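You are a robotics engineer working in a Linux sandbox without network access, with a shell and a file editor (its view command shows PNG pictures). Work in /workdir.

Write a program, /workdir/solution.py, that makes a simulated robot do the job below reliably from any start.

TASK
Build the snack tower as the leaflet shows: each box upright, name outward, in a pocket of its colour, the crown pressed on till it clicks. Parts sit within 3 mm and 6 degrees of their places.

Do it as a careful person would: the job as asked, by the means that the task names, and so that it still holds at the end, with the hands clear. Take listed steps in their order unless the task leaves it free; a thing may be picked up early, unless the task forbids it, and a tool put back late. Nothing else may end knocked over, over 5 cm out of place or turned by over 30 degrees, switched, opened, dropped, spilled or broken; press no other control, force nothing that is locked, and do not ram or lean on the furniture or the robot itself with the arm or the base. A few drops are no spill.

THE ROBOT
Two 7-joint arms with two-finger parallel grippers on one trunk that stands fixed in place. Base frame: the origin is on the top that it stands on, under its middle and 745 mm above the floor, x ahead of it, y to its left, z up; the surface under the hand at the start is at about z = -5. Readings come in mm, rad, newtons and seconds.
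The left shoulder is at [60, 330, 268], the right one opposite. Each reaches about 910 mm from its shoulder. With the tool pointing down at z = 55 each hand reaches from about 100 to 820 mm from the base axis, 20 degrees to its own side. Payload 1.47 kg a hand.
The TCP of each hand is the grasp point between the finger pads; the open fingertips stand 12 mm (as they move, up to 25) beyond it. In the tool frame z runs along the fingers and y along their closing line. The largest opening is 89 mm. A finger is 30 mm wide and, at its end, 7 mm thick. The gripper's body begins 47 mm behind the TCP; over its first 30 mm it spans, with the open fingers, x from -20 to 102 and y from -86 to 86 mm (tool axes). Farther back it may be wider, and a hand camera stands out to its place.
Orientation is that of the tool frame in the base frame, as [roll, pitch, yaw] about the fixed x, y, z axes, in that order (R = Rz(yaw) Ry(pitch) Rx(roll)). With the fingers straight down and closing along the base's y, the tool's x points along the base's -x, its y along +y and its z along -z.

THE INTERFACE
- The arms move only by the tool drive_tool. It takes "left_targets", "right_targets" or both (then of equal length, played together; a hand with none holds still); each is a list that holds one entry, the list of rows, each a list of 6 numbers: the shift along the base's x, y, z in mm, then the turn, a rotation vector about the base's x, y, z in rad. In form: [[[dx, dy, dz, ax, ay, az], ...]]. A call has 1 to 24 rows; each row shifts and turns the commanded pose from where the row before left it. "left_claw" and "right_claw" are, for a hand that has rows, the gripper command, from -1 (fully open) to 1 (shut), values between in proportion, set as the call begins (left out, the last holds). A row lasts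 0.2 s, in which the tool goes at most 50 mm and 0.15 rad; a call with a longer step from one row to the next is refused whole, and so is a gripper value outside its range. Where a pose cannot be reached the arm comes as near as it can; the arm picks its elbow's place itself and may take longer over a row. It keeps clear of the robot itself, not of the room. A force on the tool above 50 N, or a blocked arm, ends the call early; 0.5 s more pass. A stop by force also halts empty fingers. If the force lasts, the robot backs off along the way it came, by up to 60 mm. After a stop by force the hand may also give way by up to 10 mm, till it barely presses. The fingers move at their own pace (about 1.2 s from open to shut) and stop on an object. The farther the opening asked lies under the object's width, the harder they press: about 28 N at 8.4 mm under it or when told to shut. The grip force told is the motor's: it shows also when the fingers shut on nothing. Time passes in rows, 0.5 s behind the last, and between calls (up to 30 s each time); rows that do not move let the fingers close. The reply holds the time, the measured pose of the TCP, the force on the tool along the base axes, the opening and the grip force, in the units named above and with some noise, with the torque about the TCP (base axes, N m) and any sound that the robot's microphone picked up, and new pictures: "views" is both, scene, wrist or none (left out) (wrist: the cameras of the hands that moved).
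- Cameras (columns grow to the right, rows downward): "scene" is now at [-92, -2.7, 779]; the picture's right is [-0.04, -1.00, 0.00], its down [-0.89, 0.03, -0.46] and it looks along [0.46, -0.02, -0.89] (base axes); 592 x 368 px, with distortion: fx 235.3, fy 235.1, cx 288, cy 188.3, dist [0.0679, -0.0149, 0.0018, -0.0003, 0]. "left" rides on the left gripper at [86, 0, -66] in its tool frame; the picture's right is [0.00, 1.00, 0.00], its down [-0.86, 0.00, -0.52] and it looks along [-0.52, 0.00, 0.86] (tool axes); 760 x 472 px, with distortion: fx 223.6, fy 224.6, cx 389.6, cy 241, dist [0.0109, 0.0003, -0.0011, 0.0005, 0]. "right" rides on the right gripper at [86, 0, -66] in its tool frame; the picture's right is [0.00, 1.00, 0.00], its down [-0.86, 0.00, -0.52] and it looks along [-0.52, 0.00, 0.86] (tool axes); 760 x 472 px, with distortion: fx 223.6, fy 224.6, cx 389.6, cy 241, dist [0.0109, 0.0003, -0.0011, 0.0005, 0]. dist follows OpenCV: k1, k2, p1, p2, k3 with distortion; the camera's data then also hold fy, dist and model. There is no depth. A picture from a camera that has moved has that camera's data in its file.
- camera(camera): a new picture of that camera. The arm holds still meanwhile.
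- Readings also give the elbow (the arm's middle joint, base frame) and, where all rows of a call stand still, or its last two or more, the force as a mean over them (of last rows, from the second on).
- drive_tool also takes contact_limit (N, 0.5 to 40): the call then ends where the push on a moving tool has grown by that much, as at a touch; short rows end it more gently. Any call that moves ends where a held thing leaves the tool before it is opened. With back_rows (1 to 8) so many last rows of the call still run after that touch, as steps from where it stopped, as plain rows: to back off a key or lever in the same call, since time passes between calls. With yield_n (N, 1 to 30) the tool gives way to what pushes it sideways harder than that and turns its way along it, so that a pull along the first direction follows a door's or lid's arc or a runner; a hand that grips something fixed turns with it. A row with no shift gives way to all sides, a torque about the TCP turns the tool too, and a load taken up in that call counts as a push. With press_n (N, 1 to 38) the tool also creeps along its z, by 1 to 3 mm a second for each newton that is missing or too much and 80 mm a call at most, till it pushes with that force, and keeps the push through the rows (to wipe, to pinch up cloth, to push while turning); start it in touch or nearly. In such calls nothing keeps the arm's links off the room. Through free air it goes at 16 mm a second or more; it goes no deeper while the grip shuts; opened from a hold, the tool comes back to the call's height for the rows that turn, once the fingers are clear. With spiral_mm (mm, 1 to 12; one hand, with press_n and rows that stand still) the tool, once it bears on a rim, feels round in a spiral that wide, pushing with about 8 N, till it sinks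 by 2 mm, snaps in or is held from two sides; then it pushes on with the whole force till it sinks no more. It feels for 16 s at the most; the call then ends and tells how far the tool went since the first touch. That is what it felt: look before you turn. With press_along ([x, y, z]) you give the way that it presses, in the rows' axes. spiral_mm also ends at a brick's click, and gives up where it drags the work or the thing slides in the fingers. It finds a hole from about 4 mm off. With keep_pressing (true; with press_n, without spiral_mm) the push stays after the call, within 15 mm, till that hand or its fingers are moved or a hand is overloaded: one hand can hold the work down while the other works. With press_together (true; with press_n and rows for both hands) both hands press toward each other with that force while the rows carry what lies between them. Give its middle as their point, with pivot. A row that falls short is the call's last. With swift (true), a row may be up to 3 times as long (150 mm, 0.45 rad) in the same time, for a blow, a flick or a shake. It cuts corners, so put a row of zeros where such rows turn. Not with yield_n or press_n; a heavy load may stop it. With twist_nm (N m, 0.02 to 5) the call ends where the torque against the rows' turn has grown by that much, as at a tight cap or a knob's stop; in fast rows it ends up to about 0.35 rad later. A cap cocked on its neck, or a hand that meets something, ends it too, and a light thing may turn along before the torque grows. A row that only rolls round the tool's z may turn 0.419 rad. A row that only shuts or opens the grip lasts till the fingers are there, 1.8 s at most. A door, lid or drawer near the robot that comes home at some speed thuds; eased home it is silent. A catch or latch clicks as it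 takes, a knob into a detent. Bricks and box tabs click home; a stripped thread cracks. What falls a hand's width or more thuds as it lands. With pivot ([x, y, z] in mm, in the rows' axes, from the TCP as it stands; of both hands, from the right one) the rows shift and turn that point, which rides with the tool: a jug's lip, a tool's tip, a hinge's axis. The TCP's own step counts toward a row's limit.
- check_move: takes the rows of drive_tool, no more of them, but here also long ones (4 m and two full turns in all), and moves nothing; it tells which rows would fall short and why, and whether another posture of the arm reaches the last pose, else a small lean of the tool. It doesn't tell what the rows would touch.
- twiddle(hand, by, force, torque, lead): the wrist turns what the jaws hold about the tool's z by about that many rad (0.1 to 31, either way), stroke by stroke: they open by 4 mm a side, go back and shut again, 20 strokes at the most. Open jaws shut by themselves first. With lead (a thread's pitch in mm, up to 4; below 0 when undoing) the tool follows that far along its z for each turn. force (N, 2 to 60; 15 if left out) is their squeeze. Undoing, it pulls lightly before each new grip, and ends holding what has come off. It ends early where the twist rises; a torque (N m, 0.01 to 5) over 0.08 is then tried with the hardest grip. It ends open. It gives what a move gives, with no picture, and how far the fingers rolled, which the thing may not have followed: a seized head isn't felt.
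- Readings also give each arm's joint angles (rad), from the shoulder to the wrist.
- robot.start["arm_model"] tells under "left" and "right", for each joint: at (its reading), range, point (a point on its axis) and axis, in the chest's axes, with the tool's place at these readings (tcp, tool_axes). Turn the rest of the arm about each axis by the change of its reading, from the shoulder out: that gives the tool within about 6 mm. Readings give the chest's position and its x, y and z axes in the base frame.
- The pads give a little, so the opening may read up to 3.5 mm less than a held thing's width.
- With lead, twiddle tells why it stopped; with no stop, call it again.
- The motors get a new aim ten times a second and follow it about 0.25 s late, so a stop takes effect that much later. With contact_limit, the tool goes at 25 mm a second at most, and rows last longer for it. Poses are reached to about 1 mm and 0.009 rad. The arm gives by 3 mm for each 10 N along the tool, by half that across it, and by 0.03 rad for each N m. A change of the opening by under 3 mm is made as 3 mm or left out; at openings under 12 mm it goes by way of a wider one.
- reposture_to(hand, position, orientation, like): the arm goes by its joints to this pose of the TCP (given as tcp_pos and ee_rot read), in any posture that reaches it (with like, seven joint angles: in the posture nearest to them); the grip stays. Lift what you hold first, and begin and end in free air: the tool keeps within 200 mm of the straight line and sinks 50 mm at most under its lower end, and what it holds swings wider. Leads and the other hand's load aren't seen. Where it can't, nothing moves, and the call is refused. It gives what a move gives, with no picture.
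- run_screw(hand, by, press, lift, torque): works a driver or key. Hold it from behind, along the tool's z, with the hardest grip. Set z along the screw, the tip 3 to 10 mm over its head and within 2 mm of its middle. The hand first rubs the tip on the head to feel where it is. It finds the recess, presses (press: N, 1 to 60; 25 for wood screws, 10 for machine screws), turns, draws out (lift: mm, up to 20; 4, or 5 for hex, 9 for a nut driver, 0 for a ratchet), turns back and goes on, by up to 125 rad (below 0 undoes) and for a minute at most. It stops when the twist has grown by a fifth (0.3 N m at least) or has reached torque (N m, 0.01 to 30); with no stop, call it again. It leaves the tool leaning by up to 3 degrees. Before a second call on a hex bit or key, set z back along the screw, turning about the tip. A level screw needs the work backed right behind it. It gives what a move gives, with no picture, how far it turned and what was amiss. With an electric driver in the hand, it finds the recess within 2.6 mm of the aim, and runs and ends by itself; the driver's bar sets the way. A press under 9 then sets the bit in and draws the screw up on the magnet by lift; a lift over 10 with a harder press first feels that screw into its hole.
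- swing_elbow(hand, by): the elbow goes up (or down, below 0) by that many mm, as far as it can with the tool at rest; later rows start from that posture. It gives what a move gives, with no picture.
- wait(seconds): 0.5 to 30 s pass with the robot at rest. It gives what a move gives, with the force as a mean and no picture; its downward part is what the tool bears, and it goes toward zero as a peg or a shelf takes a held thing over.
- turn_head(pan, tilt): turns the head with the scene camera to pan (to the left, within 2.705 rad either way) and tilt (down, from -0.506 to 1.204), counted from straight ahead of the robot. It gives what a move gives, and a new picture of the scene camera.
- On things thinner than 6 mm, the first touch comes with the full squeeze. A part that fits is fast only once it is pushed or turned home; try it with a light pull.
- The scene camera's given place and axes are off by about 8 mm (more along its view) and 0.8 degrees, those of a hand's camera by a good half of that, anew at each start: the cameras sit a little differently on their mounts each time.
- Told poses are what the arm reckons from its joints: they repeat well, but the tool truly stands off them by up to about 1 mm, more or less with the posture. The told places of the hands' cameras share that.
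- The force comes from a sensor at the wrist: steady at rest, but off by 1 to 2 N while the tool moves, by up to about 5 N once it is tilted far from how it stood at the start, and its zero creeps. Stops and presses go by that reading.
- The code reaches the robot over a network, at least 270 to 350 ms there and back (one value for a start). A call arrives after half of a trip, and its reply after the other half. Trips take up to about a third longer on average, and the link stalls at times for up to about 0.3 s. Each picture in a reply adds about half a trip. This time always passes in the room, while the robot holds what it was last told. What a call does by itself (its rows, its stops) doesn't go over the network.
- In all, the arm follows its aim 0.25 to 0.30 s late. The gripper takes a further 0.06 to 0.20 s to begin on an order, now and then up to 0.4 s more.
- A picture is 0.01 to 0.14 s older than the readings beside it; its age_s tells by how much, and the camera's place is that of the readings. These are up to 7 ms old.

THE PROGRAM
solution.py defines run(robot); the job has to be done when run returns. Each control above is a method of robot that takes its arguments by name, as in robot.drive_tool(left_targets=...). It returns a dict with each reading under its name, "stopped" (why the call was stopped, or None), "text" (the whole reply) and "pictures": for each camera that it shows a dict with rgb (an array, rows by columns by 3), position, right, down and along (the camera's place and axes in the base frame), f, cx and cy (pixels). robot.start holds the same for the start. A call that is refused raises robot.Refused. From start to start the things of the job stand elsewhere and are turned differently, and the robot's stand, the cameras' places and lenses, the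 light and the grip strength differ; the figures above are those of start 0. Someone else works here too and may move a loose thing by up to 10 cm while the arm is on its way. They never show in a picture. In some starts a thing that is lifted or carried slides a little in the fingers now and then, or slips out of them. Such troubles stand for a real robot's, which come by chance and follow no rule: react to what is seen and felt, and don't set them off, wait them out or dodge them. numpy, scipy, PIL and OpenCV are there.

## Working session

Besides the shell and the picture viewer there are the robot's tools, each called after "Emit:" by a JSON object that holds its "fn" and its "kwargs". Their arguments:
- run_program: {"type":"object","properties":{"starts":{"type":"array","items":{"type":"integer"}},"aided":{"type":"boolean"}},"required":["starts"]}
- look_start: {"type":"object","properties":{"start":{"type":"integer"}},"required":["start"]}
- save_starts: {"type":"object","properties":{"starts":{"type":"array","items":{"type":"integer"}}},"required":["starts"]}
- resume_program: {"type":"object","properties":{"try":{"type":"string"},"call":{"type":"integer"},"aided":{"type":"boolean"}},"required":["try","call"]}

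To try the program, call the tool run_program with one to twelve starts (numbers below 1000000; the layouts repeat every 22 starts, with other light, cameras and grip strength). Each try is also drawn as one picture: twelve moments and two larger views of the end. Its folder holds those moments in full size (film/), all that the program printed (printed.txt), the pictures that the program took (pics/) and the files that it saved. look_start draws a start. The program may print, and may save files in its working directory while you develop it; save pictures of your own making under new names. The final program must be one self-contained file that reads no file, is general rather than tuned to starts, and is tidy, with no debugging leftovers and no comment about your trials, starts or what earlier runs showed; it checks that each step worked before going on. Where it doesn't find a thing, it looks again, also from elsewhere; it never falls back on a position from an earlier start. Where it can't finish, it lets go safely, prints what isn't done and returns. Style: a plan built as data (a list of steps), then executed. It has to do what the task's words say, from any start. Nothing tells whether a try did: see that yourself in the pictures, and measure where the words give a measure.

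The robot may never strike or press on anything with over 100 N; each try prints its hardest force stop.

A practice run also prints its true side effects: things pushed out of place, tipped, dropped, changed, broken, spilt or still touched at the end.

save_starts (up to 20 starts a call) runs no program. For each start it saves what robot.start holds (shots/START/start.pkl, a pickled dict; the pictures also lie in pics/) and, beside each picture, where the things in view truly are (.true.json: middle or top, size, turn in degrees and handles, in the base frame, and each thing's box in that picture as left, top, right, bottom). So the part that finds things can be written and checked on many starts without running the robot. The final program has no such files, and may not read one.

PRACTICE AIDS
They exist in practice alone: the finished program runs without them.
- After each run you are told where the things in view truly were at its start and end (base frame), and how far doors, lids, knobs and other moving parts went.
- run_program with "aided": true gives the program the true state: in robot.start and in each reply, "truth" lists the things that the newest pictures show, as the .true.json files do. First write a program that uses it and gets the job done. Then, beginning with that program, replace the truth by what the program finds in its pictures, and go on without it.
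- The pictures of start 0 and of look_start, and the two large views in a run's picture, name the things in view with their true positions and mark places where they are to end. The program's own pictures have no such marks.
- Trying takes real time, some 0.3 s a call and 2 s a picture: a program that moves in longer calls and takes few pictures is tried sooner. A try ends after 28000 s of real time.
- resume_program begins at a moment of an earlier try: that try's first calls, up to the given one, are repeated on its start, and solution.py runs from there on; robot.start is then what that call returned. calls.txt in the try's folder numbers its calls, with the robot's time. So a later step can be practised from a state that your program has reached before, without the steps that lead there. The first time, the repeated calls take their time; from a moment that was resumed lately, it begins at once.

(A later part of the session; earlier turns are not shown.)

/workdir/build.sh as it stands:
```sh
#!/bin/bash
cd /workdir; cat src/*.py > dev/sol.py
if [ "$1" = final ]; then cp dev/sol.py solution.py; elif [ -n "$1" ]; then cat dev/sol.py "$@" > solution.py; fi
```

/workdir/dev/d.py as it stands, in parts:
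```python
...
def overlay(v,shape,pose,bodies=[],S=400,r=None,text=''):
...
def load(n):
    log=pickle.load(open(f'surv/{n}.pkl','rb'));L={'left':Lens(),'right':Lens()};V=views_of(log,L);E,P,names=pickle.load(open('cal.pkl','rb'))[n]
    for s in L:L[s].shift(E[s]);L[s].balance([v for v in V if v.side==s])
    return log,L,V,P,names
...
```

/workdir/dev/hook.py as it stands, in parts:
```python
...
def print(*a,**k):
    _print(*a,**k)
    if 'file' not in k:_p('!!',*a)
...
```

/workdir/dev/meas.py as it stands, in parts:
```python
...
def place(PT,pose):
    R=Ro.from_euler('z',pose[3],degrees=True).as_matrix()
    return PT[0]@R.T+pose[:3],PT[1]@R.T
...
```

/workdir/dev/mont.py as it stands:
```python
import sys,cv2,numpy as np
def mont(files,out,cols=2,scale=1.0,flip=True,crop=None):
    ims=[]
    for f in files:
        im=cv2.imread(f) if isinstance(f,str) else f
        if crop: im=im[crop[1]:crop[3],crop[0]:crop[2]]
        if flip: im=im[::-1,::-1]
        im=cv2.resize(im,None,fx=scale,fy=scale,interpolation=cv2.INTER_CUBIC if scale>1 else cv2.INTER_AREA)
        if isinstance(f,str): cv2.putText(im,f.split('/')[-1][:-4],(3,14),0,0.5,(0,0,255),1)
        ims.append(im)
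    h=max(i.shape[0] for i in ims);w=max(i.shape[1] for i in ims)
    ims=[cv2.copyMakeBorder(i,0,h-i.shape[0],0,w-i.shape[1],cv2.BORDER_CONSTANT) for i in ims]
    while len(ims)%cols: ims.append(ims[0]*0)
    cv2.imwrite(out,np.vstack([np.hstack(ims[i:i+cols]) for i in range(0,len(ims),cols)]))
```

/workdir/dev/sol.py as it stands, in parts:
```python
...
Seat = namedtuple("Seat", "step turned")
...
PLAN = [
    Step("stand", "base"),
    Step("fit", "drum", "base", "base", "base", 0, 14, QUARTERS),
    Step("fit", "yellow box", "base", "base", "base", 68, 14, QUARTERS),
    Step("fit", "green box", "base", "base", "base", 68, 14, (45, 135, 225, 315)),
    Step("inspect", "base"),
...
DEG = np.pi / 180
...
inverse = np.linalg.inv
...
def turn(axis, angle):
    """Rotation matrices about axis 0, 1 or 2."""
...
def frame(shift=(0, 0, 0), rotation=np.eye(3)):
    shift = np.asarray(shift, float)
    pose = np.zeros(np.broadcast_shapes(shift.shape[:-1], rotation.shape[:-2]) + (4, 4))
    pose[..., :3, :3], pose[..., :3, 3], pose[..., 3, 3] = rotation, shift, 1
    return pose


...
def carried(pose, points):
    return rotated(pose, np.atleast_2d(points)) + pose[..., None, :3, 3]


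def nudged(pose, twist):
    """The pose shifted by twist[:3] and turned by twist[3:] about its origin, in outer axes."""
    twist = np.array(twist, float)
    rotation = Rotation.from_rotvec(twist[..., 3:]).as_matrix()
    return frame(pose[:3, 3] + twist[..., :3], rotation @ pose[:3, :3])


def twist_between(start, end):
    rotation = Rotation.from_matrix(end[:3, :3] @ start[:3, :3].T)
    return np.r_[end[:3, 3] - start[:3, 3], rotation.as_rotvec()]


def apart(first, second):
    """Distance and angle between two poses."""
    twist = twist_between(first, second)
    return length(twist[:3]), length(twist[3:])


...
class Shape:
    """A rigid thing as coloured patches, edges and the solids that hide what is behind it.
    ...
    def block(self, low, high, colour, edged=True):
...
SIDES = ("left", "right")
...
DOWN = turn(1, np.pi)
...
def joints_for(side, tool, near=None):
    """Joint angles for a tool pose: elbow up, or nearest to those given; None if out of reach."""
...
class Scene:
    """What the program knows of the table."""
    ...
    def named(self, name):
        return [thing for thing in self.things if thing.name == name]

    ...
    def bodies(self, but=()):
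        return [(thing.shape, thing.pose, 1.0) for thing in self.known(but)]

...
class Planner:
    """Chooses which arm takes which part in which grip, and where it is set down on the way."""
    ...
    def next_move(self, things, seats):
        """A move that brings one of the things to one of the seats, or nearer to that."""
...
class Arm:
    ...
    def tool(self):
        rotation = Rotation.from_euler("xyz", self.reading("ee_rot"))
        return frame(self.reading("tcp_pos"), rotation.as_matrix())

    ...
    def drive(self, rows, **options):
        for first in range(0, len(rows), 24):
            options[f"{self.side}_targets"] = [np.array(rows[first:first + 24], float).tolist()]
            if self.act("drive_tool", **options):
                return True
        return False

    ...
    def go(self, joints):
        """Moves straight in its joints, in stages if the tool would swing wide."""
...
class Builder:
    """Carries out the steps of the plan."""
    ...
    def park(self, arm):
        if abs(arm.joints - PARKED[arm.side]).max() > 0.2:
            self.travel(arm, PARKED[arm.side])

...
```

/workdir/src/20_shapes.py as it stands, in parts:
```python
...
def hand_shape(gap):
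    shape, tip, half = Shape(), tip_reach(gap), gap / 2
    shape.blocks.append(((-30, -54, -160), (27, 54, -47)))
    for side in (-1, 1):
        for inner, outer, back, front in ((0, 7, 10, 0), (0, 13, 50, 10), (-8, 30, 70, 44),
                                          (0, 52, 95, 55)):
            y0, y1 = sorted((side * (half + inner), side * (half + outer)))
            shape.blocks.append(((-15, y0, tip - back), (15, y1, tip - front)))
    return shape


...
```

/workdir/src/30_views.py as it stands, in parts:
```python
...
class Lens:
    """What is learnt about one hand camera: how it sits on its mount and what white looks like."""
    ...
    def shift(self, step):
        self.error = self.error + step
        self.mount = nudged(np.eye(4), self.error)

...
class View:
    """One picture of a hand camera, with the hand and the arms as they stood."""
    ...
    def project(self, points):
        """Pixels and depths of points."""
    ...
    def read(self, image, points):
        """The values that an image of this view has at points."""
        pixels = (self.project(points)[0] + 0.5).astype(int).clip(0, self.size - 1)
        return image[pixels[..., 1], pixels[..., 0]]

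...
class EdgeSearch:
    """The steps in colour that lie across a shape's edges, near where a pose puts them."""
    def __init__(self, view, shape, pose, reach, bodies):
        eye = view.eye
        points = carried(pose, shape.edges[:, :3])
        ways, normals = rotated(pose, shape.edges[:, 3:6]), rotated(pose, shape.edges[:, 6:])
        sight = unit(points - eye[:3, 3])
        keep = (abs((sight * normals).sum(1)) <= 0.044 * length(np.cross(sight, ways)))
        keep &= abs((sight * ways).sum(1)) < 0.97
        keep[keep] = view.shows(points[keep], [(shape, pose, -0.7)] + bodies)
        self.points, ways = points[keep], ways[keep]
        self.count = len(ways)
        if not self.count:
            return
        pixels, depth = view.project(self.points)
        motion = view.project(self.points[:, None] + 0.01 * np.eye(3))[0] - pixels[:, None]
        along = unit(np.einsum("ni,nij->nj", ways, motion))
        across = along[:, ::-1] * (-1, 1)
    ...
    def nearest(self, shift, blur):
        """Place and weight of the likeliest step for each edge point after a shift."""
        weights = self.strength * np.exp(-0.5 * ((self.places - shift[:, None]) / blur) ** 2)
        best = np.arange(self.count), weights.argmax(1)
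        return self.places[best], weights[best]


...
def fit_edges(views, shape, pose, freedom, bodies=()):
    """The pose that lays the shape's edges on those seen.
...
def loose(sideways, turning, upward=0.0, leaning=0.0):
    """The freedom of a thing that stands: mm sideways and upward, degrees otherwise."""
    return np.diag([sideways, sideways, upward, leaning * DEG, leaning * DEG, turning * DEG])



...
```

```bash
cd /workdir && grep -m1 "commanded pose" runs/014_start0/trace.txt; ls runs/014_start0/pics | head -8; cat >> dev/d.py <<'E'
import glob
class Run:
    def __init__(s,name):
        s.dir=glob.glob(f'/workdir/runs/{name}')[0];s.log=pickle.load(open(s.dir+'/log.pkl','rb'));s.V=s.log['views']
        s.files=sorted([f for f in glob.glob(s.dir+'/pics/*.png') if not f.split('/')[-1].startswith('000')],key=lambda f:int(f.split('/')[-1].split('_')[0]))
        s.L={a:Lens() for a in SIDES}
        for a in SIDES:e=s.log['end']['arms'][a];s.L[a].shift(e['error']);s.L[a].white=e['white']
    def view(s,n):
        l=s.V[n];v=View(dict(l['pic'],rgb=cv2.imread(s.files[n])[:,:,::-1]),s.L[l['side']],l['tool'],l['gap'],l['balls']);v.n=n;v.side=l['side'];return v
    def scene(s,n):
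        st=s.log['end'] if n is None else s.V[n]['state'];sc=Scene();sc.table=st['table'];sc.clutter=cKDTree(s.log['clutter']);sc.table_spots=s.log['spots']
        for t,d in zip(sc.things,st['things']):
            for k,x in d.items():
                if k=='parent':t.parent=None if x is None else sc.things[x]
                elif k=='seat':t.seat=x and Seat(PLAN[x[0]],x[1])
                elif k not in('kind','shape'):setattr(t,k,x)
        return sc
    def show(s,n,k=0,S=380,**kw):
        sc=s.scene(n);i,a,b=s.V[n]['tracked'][k];t=sc.things[i]
        return overlay(s.view(n),t.shape,b,sc.bodies([t]),S,text=f'{n} {t.name}',**kw)
E
cd dev; python3 -c "
from d import *
r=Run('014_start0');print(len(r.files),len(r.V))
mont([r.show(n) for n in (22,23,24,25,26,29)]+[r.show(25,1),r.show(26,1)],'/tmp/a.png',4,flip=False)"
```

```text
   call 72 drive_tool stopped in row 5 (right hand): the force on the tool changed by as much as was asked; the commanded pose now lies on the row's line, as far along as the tool got None
000_left.json
000_left.png
000_right.json
000_right.png
000_scene.json
000_scene.png
005_left.json
005_left.png
111 111
```

View /tmp/a.png

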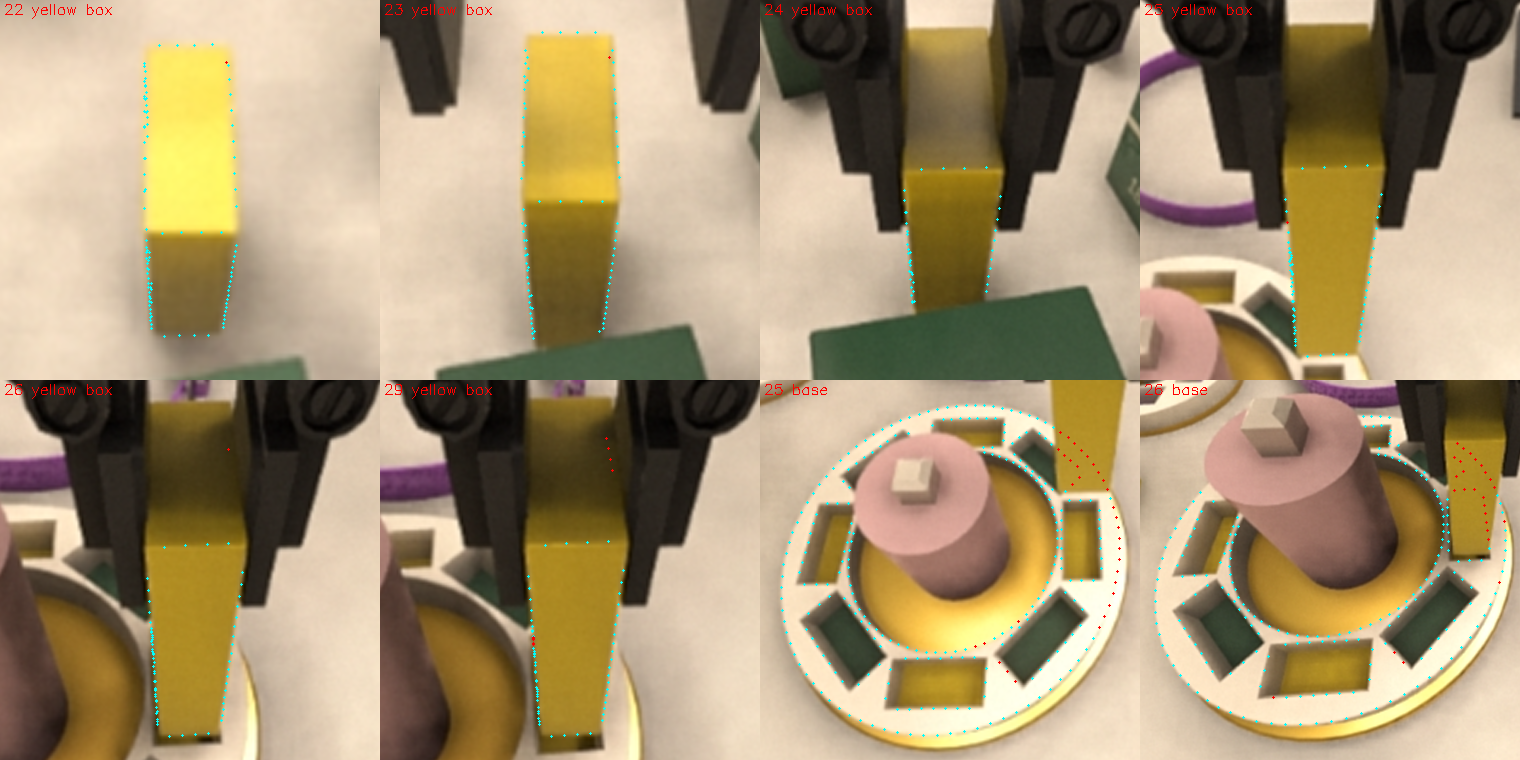

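```bash
cd /workdir && cat > /tmp/e1.py <<'E'

def run(robot):
    np.set_printoptions(suppress=True, precision=2, linewidth=170)
    b=Builder(robot);a=b.rig.arms['right'];b.park(a.other)
    for p,h in (((230,-10,330),100),((420,-250,330),180)):
        T=frame(p,turn(2,h*DEG)@DOWN);a.go(joints_for('right',T));aim=T
        def rep(tag):
            t=twist_between(aim,a.tool);print(tag,t[:3].round(1),(t[3:]/DEG).round(1),end=' | ')
        rep('go');a.drive([np.zeros(6)]);rep('still');a.drive([np.zeros(6)]*5);rep('still5');print()
        for d,n,kw in (((0,0,-90),18,dict(contact_limit=5)),((0,0,-5),2,dict(contact_limit=5)),((0,0,-20),10,dict(contact_limit=5)),((0,0,115),4,{}),((0,0,-90),3,{}),((.5,0,0),1,{}),((.5,0,0),1,{}),((0,.5,0),1,{}),((0,.5,0),1,{}),((-1,0,0),1,{}),((0,-1,0),1,{}),((0,0,-2),1,{}),((0,0,-2),1,{}),((0,0,-2),1,{}),((0,0,-2),1,{})):
            aim=frame(d)@aim;a.drive([np.r_[np.array(d)/n,0,0,0]]*n,**kw);rep(str(d));a.drive([np.zeros(6)]);rep('');a.drive([np.zeros(6)]*5);rep('');print()
E
./build.sh /tmp/e1.py
```

```text
(no output)
```

Emit:
{"fn": "run_program", "kwargs": {"starts": [0], "aided": true}}

```text
start 0: the program ran to its end; ended at 156 s after 97 calls; force stops 0; side effects: none; picture: runs/015_start0/film.png
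truly, at the start (base frame, mm): tower base middle [293.0, 7.0, 10.0], turned -77.0 degrees; tower drum middle [428.0, 194.0, 43.0], turned 77.0 degrees; upper tier middle [506.0, -117.0, 36.0], turned -77.0 degrees; wafer snack box middle [213.0, 163.0, 33.0], turned -170.0 degrees; cracker snack box middle [269.0, 173.0, 33.0], turned 111.0 degrees; wafer snack box middle [126.0, 27.0, 33.0], turned -55.0 degrees; cracker snack box middle [169.0, 228.0, 33.0], turned 25.0 degrees; wafer snack box middle [179.0, 298.0, 33.0], turned -112.0 degrees; cracker snack box middle [369.0, 402.0, 33.0], turned 99.0 degrees; wafer snack box middle [459.0, 1.0, 33.0], turned -64.0 degrees; cracker snack box middle [110.0, 81.0, 33.0], turned 32.0 degrees; coconut snack box middle [69.0, 198.0, 26.0], turned -138.0 degrees; coconut snack box middle [253.0, 347.0, 26.0], turned -79.0 degrees; coconut snack box middle [424.0, 342.0, 26.0], turned -135.0 degrees; coconut snack box middle [256.0, 233.0, 26.0], turned 179.0 degrees; large ribbon hoop middle [336.0, -205.0, 14.0], turned -77.0 degrees
truly, at the end (base frame, mm): tower base middle [293.0, 7.0, 10.0], turned -77.0 degrees; tower drum middle [428.0, 194.0, 43.0], turned 77.0 degrees; upper tier middle [506.0, -117.0, 36.0], turned -77.0 degrees; wafer snack box middle [213.0, 163.0, 33.0], turned -170.0 degrees; cracker snack box middle [269.0, 173.0, 33.0], turned 111.0 degrees; wafer snack box middle [126.0, 27.0, 33.0], turned -55.0 degrees; cracker snack box middle [169.0, 228.0, 33.0], turned 25.0 degrees; wafer snack box middle [179.0, 298.0, 33.0], turned -112.0 degrees; cracker snack box middle [369.0, 402.0, 33.0], turned 99.0 degrees; wafer snack box middle [459.0, 1.0, 33.0], turned -64.0 degrees; cracker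 snack box middle [110.0, 81.0, 33.0], turned 32.0 degrees; coconut snack box middle [69.0, 198.0, 26.0], turned -138.0 degrees; coconut snack box middle [253.0, 347.0, 26.0], turned -79.0 degrees; coconut snack box middle [424.0, 342.0, 26.0], turned -135.0 degrees; coconut snack box middle [256.0, 233.0, 26.0], turned 179.0 degrees; large ribbon hoop middle [336.0, -205.0, 14.0], turned -77.0 degrees
| 
(-1, 0, 0) [ 0.2  0.3 -0.1] [-0.1 -0.1  0.2] |  [ 0.3  0.3 -0.1] [-0.1 -0.1  0.2] |  [ 0.3  0.3 -0.1] [-0.1 -0.1  0.2] | 
(0, -1, 0) [ 0.3  0.  -0.3] [-0.1 -0.1  0.2] |  [ 0.3  0.1 -0.2] [-0.1 -0.1  0.2] |  [ 0.3  0.1 -0.2] [-0.1 -0.1  0.2] | 
(0, 0, -2) [0.2 0.2 0.6] [-0.1 -0.1  0.2] |  [0.2 0.2 0.7] [-0.1 -0.1  0.2] |  [0.2 0.2 0.7] [-0.1 -0.1  0.2] | 
(0, 0, -2) [0.2 0.1 0.8] [-0.1 -0.1  0.2] |  [0.2 0.1 0.9] [-0.1 -0.1  0.2] |  [0.2 0.1 0.9] [-0.1 -0.1  0.2] | 
(0, 0, -2) [0.1 0.3 0.6] [-0.1 -0.1  0.2] |  [0.2 0.3 0.7] [-0.1 -0.1  0.2] |  [0.2 0.3 0.7] [-0.1 -0.1  0.2] | 
(0, 0, -2) [0.3 0.3 0.4] [-0.2 -0.1  0.2] |  [0.4 0.3 0.5] [-0.1 -0.1  0.2] |  [0.4 0.3 0.5] [-0.1 -0.1  0.2] | 
go [ 0.3 -0.1  0. ] [0.3 0.1 0.1] | still [0.1 0.1 0. ] [0.2 0.1 0.1] | still5 [0.1 0.1 0. ] [0.2 0.1 0.1] | 
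(0, 0, -90) [ 0.   0.1 -0.1] [0.2 0.2 0.1] |  [0.  0.1 0.2] [0.2 0.1 0.1] |  [0.  0.  0.2] [0.2 0.1 0.1] | 
(0, 0, -5) [ 0.2  0.1 -0.5] [0.2 0.2 0.1] |  [ 0.3  0.1 -0.2] [0.2 0.1 0.1] |  [ 0.3  0.1 -0.3] [0.2 0.1 0.1] | 
(0, 0, -20) [-0.2  0.4 -0.7] [0.2 0.2 0.1] |  [ 0.   0.4 -0.2] [0.2 0.1 0.1] |  [ 0.   0.4 -0.3] [0.2 0.1 0.1] | 
(0, 0, 115) [-0.6  0.1  0.1] [ 0.3  0.1 -0. ] |  [-0.4  0.2  0.2] [0.2 0.1 0.1] |  [-0.4  0.1  0.2] [0.2 0.1 0.1] | 
(0, 0, -90) [0.  0.  0.5] [0.2 0.2 0.1] |  [-0.4 -0.1  0.1] [0.2 0.1 0.1] |  [-0.3 -0.1  0.1] [0.2 0.1 0.1] | 
(0.5, 0, 0) [ 0.3 -0.1  0.3] [0.2 0.1 0.1] |  [0.3 0.  0.4] [0.2 0.1 0.1] |  [0.3 0.  0.3] [0.2 0.1 0.1] | 
(0.5, 0, 0) [-0.2  0.   0.3] [0.2 0.1 0.1] |  [-0.2  0.   0.3] [0.2 0.1 0.1] |  [-0.2  0.   0.3] [0.2 0.1 0.1] | 
(0, 0.5, 0) [-0.2 -0.5  0.3] [0.2 0.1 0.1] |  [-0.2 -0.5  0.3] [0.2 0.1 0.1] |  [-0.2 -0.5  0.3] [0.2 0.1 0.1] | 
(0, 0.5, 0) [-0.2 -0.1  0. ] [0.2 0.1 0.1] |  [-0.2 -0.1  0. ] [0.2 0.1 0.1] |  [-0.2 -0.1  0. ] [0.2 0.1 0.1] | 
(-1, 0, 0) [-0.1 -0.1  0.1] [0.2 0.1 0.1] |  [-0.1 -0.1  0. ] [0.2 0.1 0.1] |  [-0.1 -0.1  0. ] [0.2 0.1 0.1] | 
(0, -1, 0) [-0.2 -0.2 -0.2] [0.2 0.1 0.1] |  [-0.2 -0.1 -0.2] [0.2 0.1 0.1] |  [-0.2 -0.1 -0.2] [0.2 0.1 0.1] | 
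(0, 0, -2) [-0.2 -0.3 -0.4] [0.2 0.1 0.1] |  [-0.3 -0.3 -0.2] [0.2 0.1 0.1] |  [-0.3 -0.3 -0.2] [0.2 0.1 0.1] | 
(0, 0, -2) [-0.2 -0.1  0.6] [0.2 0.1 0.1] |  [-0.2 -0.1  0.7] [0.2 0.1 0.1] |  [-0.2 -0.1  0.7] [0.2 0.1 0.1] | 
(0, 0, -2) [ 0.  -0.1  0.4] [0.2 0.1 0.1] |  [ 0.  -0.1  0.4] [0.2 0.1 0.1] |  [ 0.  -0.1  0.4] [0.2 0.1 0.1] | 
(0, 0, -2) [-0.2 -0.1  0.2] [0.2 0.2 0.1] |  [-0.1 -0.1  0.5] [0.2 0.1 0.1] |  [-0.1 -0.1  0.5] [0.2 0.1 0.1] |
```

```bash
cd /workdir && head -18 runs/015_start0/printed.txt
```

```text
go [ 0.  -0.3  0. ] [-0.1 -0.2  0.2] | still [ 0.1 -0.3  0. ] [-0.1 -0.1  0.2] | still5 [ 0.1 -0.3  0. ] [-0.1 -0.1  0.2] | 
(0, 0, -90) [-0.6 -0.1 -0.2] [-0.2 -0.1  0.2] |  [-0.4  0.   0.2] [-0.1 -0.1  0.2] |  [-0.4  0.   0.2] [-0.1 -0.1  0.2] | 
(0, 0, -5) [-0.1  0.4 -0.4] [-0.1 -0.1  0.2] |  [-0.1  0.3 -0.3] [-0.1 -0.1  0.2] |  [-0.1  0.3 -0.3] [-0.1 -0.1  0.2] | 
(0, 0, -20) [-0.4 -0.1  0.3] [-0.2 -0.1  0.2] |  [-0.3  0.   0.5] [-0.1 -0.1  0.2] |  [-0.3  0.   0.5] [-0.1 -0.1  0.2] | 
(0, 0, 115) [-0.1 -0.4  0.5] [-0.1 -0.2  0.2] |  [-0.1 -0.2  0.1] [-0.1 -0.1  0.2] |  [-0.2 -0.2  0.1] [-0.1 -0.1  0.2] | 
(0, 0, -90) [-0.1  0.2 -0.7] [-0.2 -0.1  0.2] |  [0.1 0.2 0.2] [-0.1 -0.1  0.2] |  [0.1 0.2 0.1] [-0.1 -0.1  0.2] | 
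(0.5, 0, 0) [-0.4  0.2  0.1] [-0.1 -0.1  0.2] |  [-0.4  0.2  0.1] [-0.1 -0.1  0.2] |  [-0.4  0.2  0.1] [-0.1 -0.1  0.2] | 
(0.5, 0, 0) [ 0.1 -0.1 -0.3] [-0.1 -0.1  0.2] |  [ 0.  -0.1 -0.3] [-0.1 -0.1  0.2] |  [ 0.  -0.1 -0.3] [-0.1 -0.1  0.2] | 
(0, 0.5, 0) [ 0.  -0.5 -0.3] [-0.1 -0.1  0.2] |  [ 0.  -0.5 -0.3] [-0.1 -0.1  0.2] |  [ 0.  -0.5 -0.3] [-0.1 -0.1  0.2] | 
(0, 0.5, 0) [ 0.2  0.2 -0.3] [-0.1 -0.1  0.2] |  [ 0.2  0.1 -0.3] [-0.1 -0.1  0.2] |  [ 0.2  0.1 -0.3] [-0.1 -0.1  0.2] | 
(-1, 0, 0) [ 0.2  0.3 -0.1] [-0.1 -0.1  0.2] |  [ 0.3  0.3 -0.1] [-0.1 -0.1  0.2] |  [ 0.3  0.3 -0.1] [-0.1 -0.1  0.2] | 
(0, -1, 0) [ 0.3  0.  -0.3] [-0.1 -0.1  0.2] |  [ 0.3  0.1 -0.2] [-0.1 -0.1  0.2] |  [ 0.3  0.1 -0.2] [-0.1 -0.1  0.2] | 
(0, 0, -2) [0.2 0.2 0.6] [-0.1 -0.1  0.2] |  [0.2 0.2 0.7] [-0.1 -0.1  0.2] |  [0.2 0.2 0.7] [-0.1 -0.1  0.2] | 
(0, 0, -2) [0.2 0.1 0.8] [-0.1 -0.1  0.2] |  [0.2 0.1 0.9] [-0.1 -0.1  0.2] |  [0.2 0.1 0.9] [-0.1 -0.1  0.2] | 
(0, 0, -2) [0.1 0.3 0.6] [-0.1 -0.1  0.2] |  [0.2 0.3 0.7] [-0.1 -0.1  0.2] |  [0.2 0.3 0.7] [-0.1 -0.1  0.2] | 
(0, 0, -2) [0.3 0.3 0.4] [-0.2 -0.1  0.2] |  [0.4 0.3 0.5] [-0.1 -0.1  0.2] |  [0.4 0.3 0.5] [-0.1 -0.1  0.2] | 
go [ 0.3 -0.1  0. ] [0.3 0.1 0.1] | still [0.1 0.1 0. ] [0.2 0.1 0.1] | still5 [0.1 0.1 0. ] [0.2 0.1 0.1] | 
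(0, 0, -90) [ 0.   0.1 -0.1] [0.2 0.2 0.1] |  [0.  0.1 0.2] [0.2 0.1 0.1] |  [0.  0.  0.2] [0.2 0.1 0.1] | 
```

```bash
cd /workdir && python3 - <<'E'
p='/workdir/src/20_shapes.py';s=open(p).read()
s=s.replace("""(0, 13, 50, 10), (-8, 30, 70, 44),
                                          (0, 52, 95, 55)):""","""(0, 13, 50, 10), (0, 30, 70, 44),
                                          (-8, 52, 95, 56)):""");open(p,'w').write(s)
p='/workdir/src/30_views.py';s=open(p).read()
s=s.replace("[(shape, pose, -0.7)]","[(shape, pose, -0.2)]");open(p,'w').write(s)
E
./build.sh; cd dev; cat > t12.py <<'E'
from d import *
r=Run(sys.argv[1]);ims=[]
print({a:r.L[a].error*[1,1,1,57,57,57] for a in SIDES})
for n,l in enumerate(r.V):
    a=l['state']['arms'][l['side']]
    if a['load'] is None:continue
    sc=r.scene(n);t=sc.things[a['load']];v=r.view(n)
    g=min(t.kind.grips,key=lambda g:np.dot(apart(inverse(g.tool),a['held']),(1,60)));P=v.tool@inverse(g.tool)
    axes, lever = v.tool[:3, :3].T, P[:3, 3] - carried(v.tool, 12 * Z)
    tw = np.r_[np.c_[axes, 0 * axes], np.c_[np.cross(axes, lever), axes] * DEG]
    o=[]
    for f in ([3,0,3,0,4,0],[3,1,0,0,0,0]):
        ft=fit_edges([v],t.shape,P,tw*np.array(f)[:,None],sc.bodies([t]));d=twist_between(P,ft.pose);o+=[np.r_[d[:3]@v.tool[:3,:3],d[3:]@v.tool[:3,1]/DEG].round(1),round(ft.support,2)]
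    if n%3==0:print(n,l['side'],t.name,g.width,*o)
    if n in(25,26,31,100,101,102):ims.append(overlay(v,t.shape,P,sc.bodies([t]),500,text=str(n)))
mont(ims,'/tmp/a.png',3,flip=False)
E
python3 t12.py 014_start0
```

```text
{'left': array([ 0.99,  0.81,  0.81, -0.55,  0.05, -0.19]), 'right': array([ 3.64,  0.13, -2.43,  0.26,  0.18,  0.49])}
27 right yellow box 18 [-1.2  0.   0.9  0.3] 0.84 [-0.7  0.1 -0.   0. ] 0.79
30 right yellow box 18 [-1.6  0.   0.6  0.1] 0.79 [-1.1 -0.1 -0.   0. ] 0.76
36 right yellow box 18 [-0.7  0.   0.5  0.5] 0.8 [-0.9 -0.2 -0.   0. ] 0.78
39 right yellow box 18 [0.4 0.  0.8 1.4] 0.74 [0.5 0.5 0.  0. ] 0.79
42 right yellow box 18 [-3.8  0.   1.5 -1.2] 0.86 [-0.4  0.1  0.   0. ] 0.74
48 right yellow box 18 [-1.6  0.   0.5  0.8] 0.78 [-1.1  0.4  0.   0. ] 0.85
51 right yellow box 18 [-2.1  0.   0.7  0.9] 0.81 [-1.7  0.2  0.   0. ] 0.74
60 right yellow box 18 [-2.1  0.   1.3 -0.4] 0.8 [-0.1  0.1  0.   0. ] 0.76
63 right yellow box 18 [-3.9  0.   1.3 -1.4] 0.86 [-0.6  0.1 -0.   0. ] 0.77
69 right yellow box 18 [-0.6 -0.   0.1  0.7] 0.78 [-1.5 -0.3 -0.   0. ] 0.79
72 right yellow box 18 [-1.   0.   0.5  1.2] 0.81 [-2.2  0.1  0.   0. ] 0.77
75 right yellow box 18 [-3.3 -0.   1.7  0.1] 0.94 [-1.8  0.  -0.   0. ] 0.77
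81 right yellow box 18 [-0.9  0.   0.9  0.3] 0.79 [-0.4 -0.  -0.   0. ] 0.73
84 right yellow box 18 [-0.7 -0.   0.5  0.2] 0.76 [-0.4 -0.1 -0.   0. ] 0.73
93 left yellow box 18 [-1.1  0.  -0.5  0.3] 0.7 [-2.1 -0.4 -0.   0. ] 0.79
96 left yellow box 18 [-4.3  0.   1.1 -0.8] 0.88 [-1.8  0.  -0.   0. ] 0.8
102 left yellow box 18 [-5.3  0.  -0.4 -2.5] 0.85 [-1.5  0.  -0.   0. ] 0.79
108 right yellow box 18 [-2.2  0.   0.4 -0.3] 0.82 [-1.6 -0.1 -0.   0. ] 0.79
```

View /tmp/a.png

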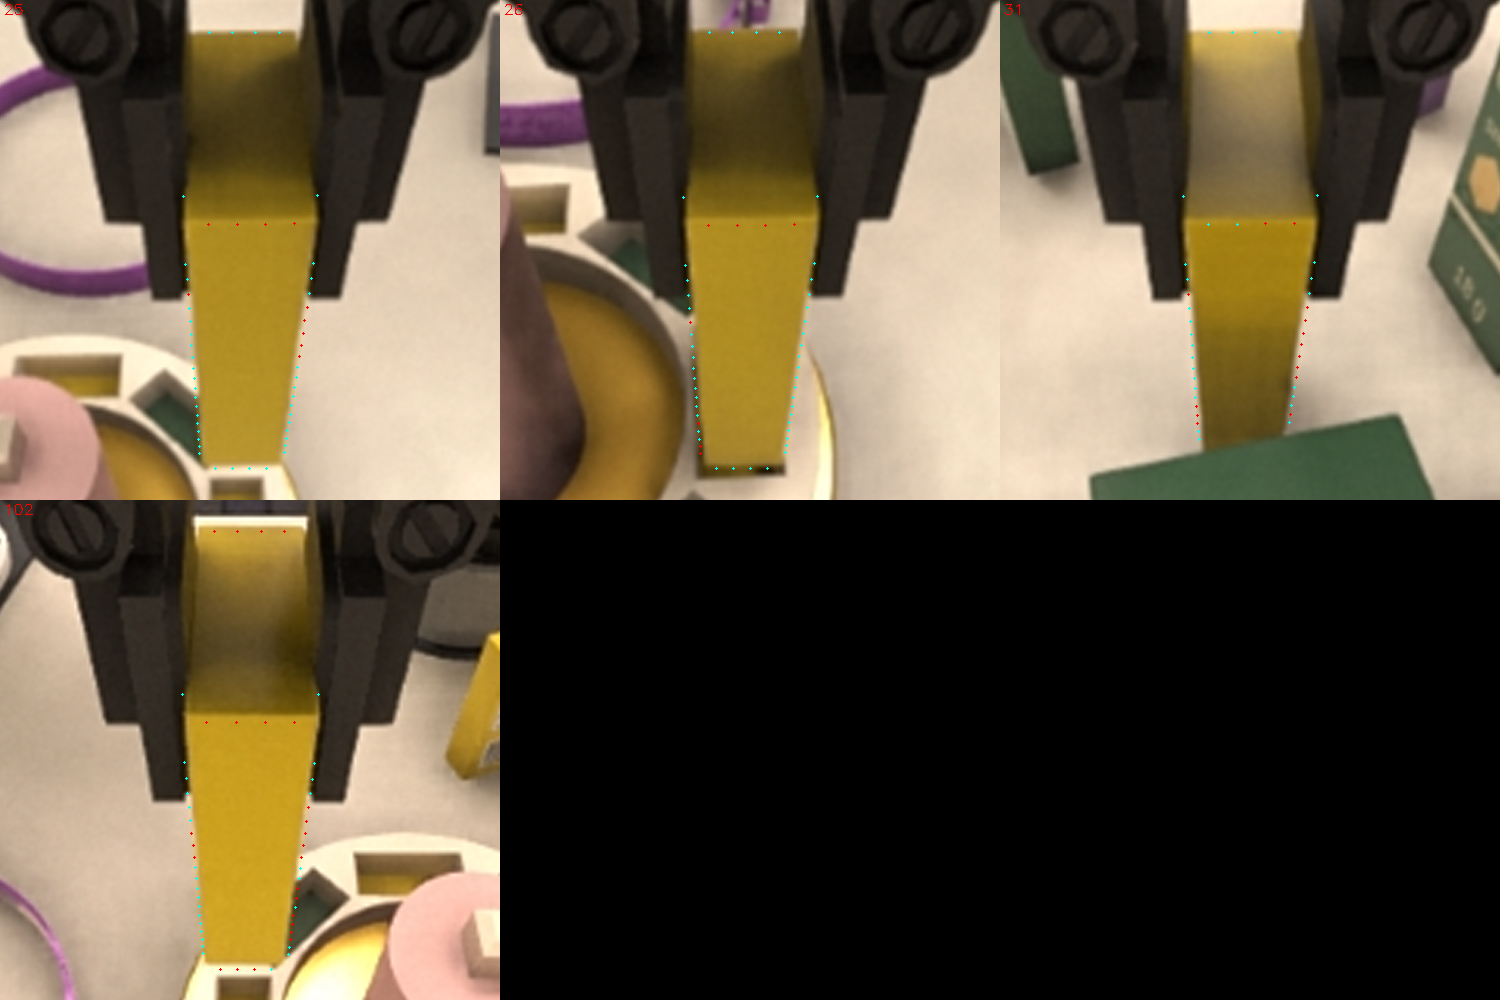

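```bash
cd /workdir/dev; cat > t13.py <<'E'
from d import *
r=Run('014_start0')
def boxs(a,b,lo,hi):
    s=Shape(pitch=30);s.block((-a,-b,lo),(a,b,hi),YELLOW);return s
from scipy.optimize import least_squares
def measure(ns,i,gam):
    obs=[]
    sc=r.scene(ns[-1]);t=sc.things[i];P=t.pose;sh=boxs(20.6,8.6,.3,74.6)
    V=[r.view(n) for n in ns]
    for v in V:v.rgb=255*(v.rgb/255.)**gam
    P=fit_edges(V,sh,P,loose(1,2),sc.bodies([t])).pose
    for v in V:
        e=EdgeSearch(v,sh,P,2,sc.bodies([t]))
        if e.count:
            pl,w=e.nearest(np.zeros(e.count),1.5);loc=carried(inverse(P),e.points);obs.append((v,(loc-(0,0,.3))/(20.6,8.6,74.3),e.pixels+pl[:,None]*e.across,e.across,w))
    def res(x):
        T=nudged(P,[x[0],x[1],0,0,0,x[2]*DEG]);return np.concatenate([np.sqrt(w)*((v.project(carried(T,l*(x[3],x[4],x[6]-x[5])+(0,0,x[5])))[0]-px)*ac).sum(1) for v,l,px,ac,w in obs]+[.3*(x[3:]-[21,9,0,75])])
    s=least_squares(res,[0,0,0,21,9,0,75],loss='cauchy',f_scale=.3);return s.x[3:].round(2),np.median(abs(s.fun)).round(2)
for gam in (1,2.2):
    print(gam)
    for n,l in enumerate(r.V):
        if l['by']=='take' and r.V[n-1]['by']!='take' and n>20 and n not in(44,55,66):
            i=l['tracked'][0][0];print(n,l['side'],*measure([n,n+1],i,gam),*measure([n],i,gam),*measure([n+2],i,gam))
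    for i in (5,6,9,10):print('survey',i,*measure(list(range(17)),i,gam))
E
python3 t13.py
```

```text
1
22 right [20.65  8.86 -0.52 74.99] 0.15 [20.9   8.92  0.06 74.9 ] 0.11 [20.69  8.6   0.   74.87] 0.08
33 right [21.17  8.89 -0.68 74.18] 0.28 [20.74  8.82 -0.15 75.18] 0.08 [21.49  8.57  0.28 74.3 ] 0.11
77 right [21.26  8.89 -0.19 73.97] 0.1 [21.14  8.87  0.35 74.45] 0.12 [21.37  8.56  0.24 74.45] 0.14
88 left [20.56  8.79  0.81 76.14] 0.13 [20.61  8.83 -0.44 75.76] 0.11 [20.66  8.57 -0.21 75.33] 0.12
99 left [20.88  8.87 -0.64 75.01] 0.14 [20.8   8.92 -0.32 75.46] 0.09 [21.15  8.75  0.26 73.8 ] 0.17
105 right [20.87  8.92 -0.02 74.49] 0.12 [20.88  8.84 -0.   74.98] 0.08 [20.48  8.56 -0.   74.83] 0.1
survey 5 [20.88  9.    0.65 75.02] 0.2
survey 6 [20.96  8.9   0.26 74.8 ] 0.18
survey 9 [20.72  8.93  0.3  74.3 ] 0.16
survey 10 [20.44  8.93  0.6  74.49] 0.19
2.2
22 right [20.76  8.87 -0.55 75.21] 0.11 [21.01  8.93 -0.12 75.17] 0.09 [20.73  8.71 -0.   74.89] 0.03
33 right [21.08  8.91 -0.68 74.58] 0.2 [20.67  8.78 -0.44 75.74] 0.07 [21.39  8.57  0.23 74.49] 0.11
77 right [21.18  8.93 -0.73 74.07] 0.09 [21.06  8.86  0.14 74.8 ] 0.07 [21.29  8.62  0.19 74.61] 0.08
88 left [21.11  8.73  0.46 75.02] 0.16 [20.73  8.8  -0.45 76.04] 0.12 [20.71  8.55 -0.23 75.41] 0.11
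99 left [21.11  8.9  -1.06 74.77] 0.18 [20.92  8.97 -0.4  75.75] 0.12 [21.25  8.77  0.27 73.72] 0.21
105 right [20.96  8.93  0.01 74.34] 0.12 [20.97  8.83  0.01 74.97] 0.13 [20.51  8.83 -0.   74.86] 0.1
survey 5 [20.87  8.96  0.35 75.  ] 0.19
survey 6 [20.98  8.99 -0.05 74.96] 0.17
survey 9 [20.71  9.22 -0.21 74.43] 0.15
survey 10 [20.74  9.05  0.23 74.76] 0.16
```

```bash
cd /workdir && tail -8 runs/014_start0/trace.txt | cut -c1-170; tail -4 runs/014_start0/calls.txt; cd dev; python3 -c "
from d import *
r=Run('014_start0');sc=r.scene(None);pl=Planner(sc);st=PLAN[2]
th=[t for t in sc.named(st.part) if t.parent is None];seats=[Seat(st,a) for a in st.turns if (st,a) not in [t.seat for t in sc.things]]
print(r.V[-1]['side'],joints_for(r.V[-1]['side'],r.V[-1]['tool']))
m=pl.next_move(th,seats);print(m.side,m.pick.joints,m.place.joints)
import pickle;s=pickle.load(open('../shots/0/start.pkl','rb'));print(s['arm_model']['left']['range'],s['arm_model']['right']['range'])
"
```

```text
   track base [109] OK m1.80 q1.24 s1.05 w9906 [ 0.5 -0.2  0.  -0.   0.   0. ]
   feel (3,) False [ 0.7 -0.   0.3 -0.2  0.4 -0.3] [-0.4  0.1  0.3]
   feel (2, 4) False [-1.4  0.3 -0.1  0.2 -0.1  0.2] [-0.3 -0.1  0.5]
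   track yellow box [110] OK m1.88 q1.14 s1.20 w201 [-0.2 -0.5  0.  -0.  -0.  -1.1]
MOVE call 388 t721 yellow box right 0 c3 w42 g1 lean 15/15 [180.1 297.9  -4.5] [227.4  -8.2   9.5]
!! fit yellow box: reposture_to was refused: it found no way there; nothing moved
!! Not done: Step(action='fit', part='yellow box', on='base', facing='base', sighted_by='base', radius=68, height=14, turns=(0, 90, 180, 270))
!! END real 642 cpu 34 sim 721 calls 389 pics 111
385 716.8 s drive_tool
386 718.3 s drive_tool
387 720.4 s drive_tool
388 721.5 s drive_tool
right [ 2.35 -0.01 -1.27  2.13 -0.    1.02  0.85]
right [1.1  0.61 0.26 1.38 0.12 1.14 1.66] [ 1.08 -0.17 -0.1   2.29  0.17  1.21  0.68]
[[-3.05433, 3.05433], [-2.02458, 2.05949], [-3.05433, 3.05433], [-0.05236, 3.15905], [-3.05433, 3.05433], [-1.65806, 3.10669], [-3.05433, 3.05433]] [[-3.05433, 3.05433], [-2.02458, 2.05949], [-3.05433, 3.05433], [-0.05236, 3.15905], [-3.05433, 3.05433], [-1.65806, 3.10669], [-3.05433, 3.05433]]
```

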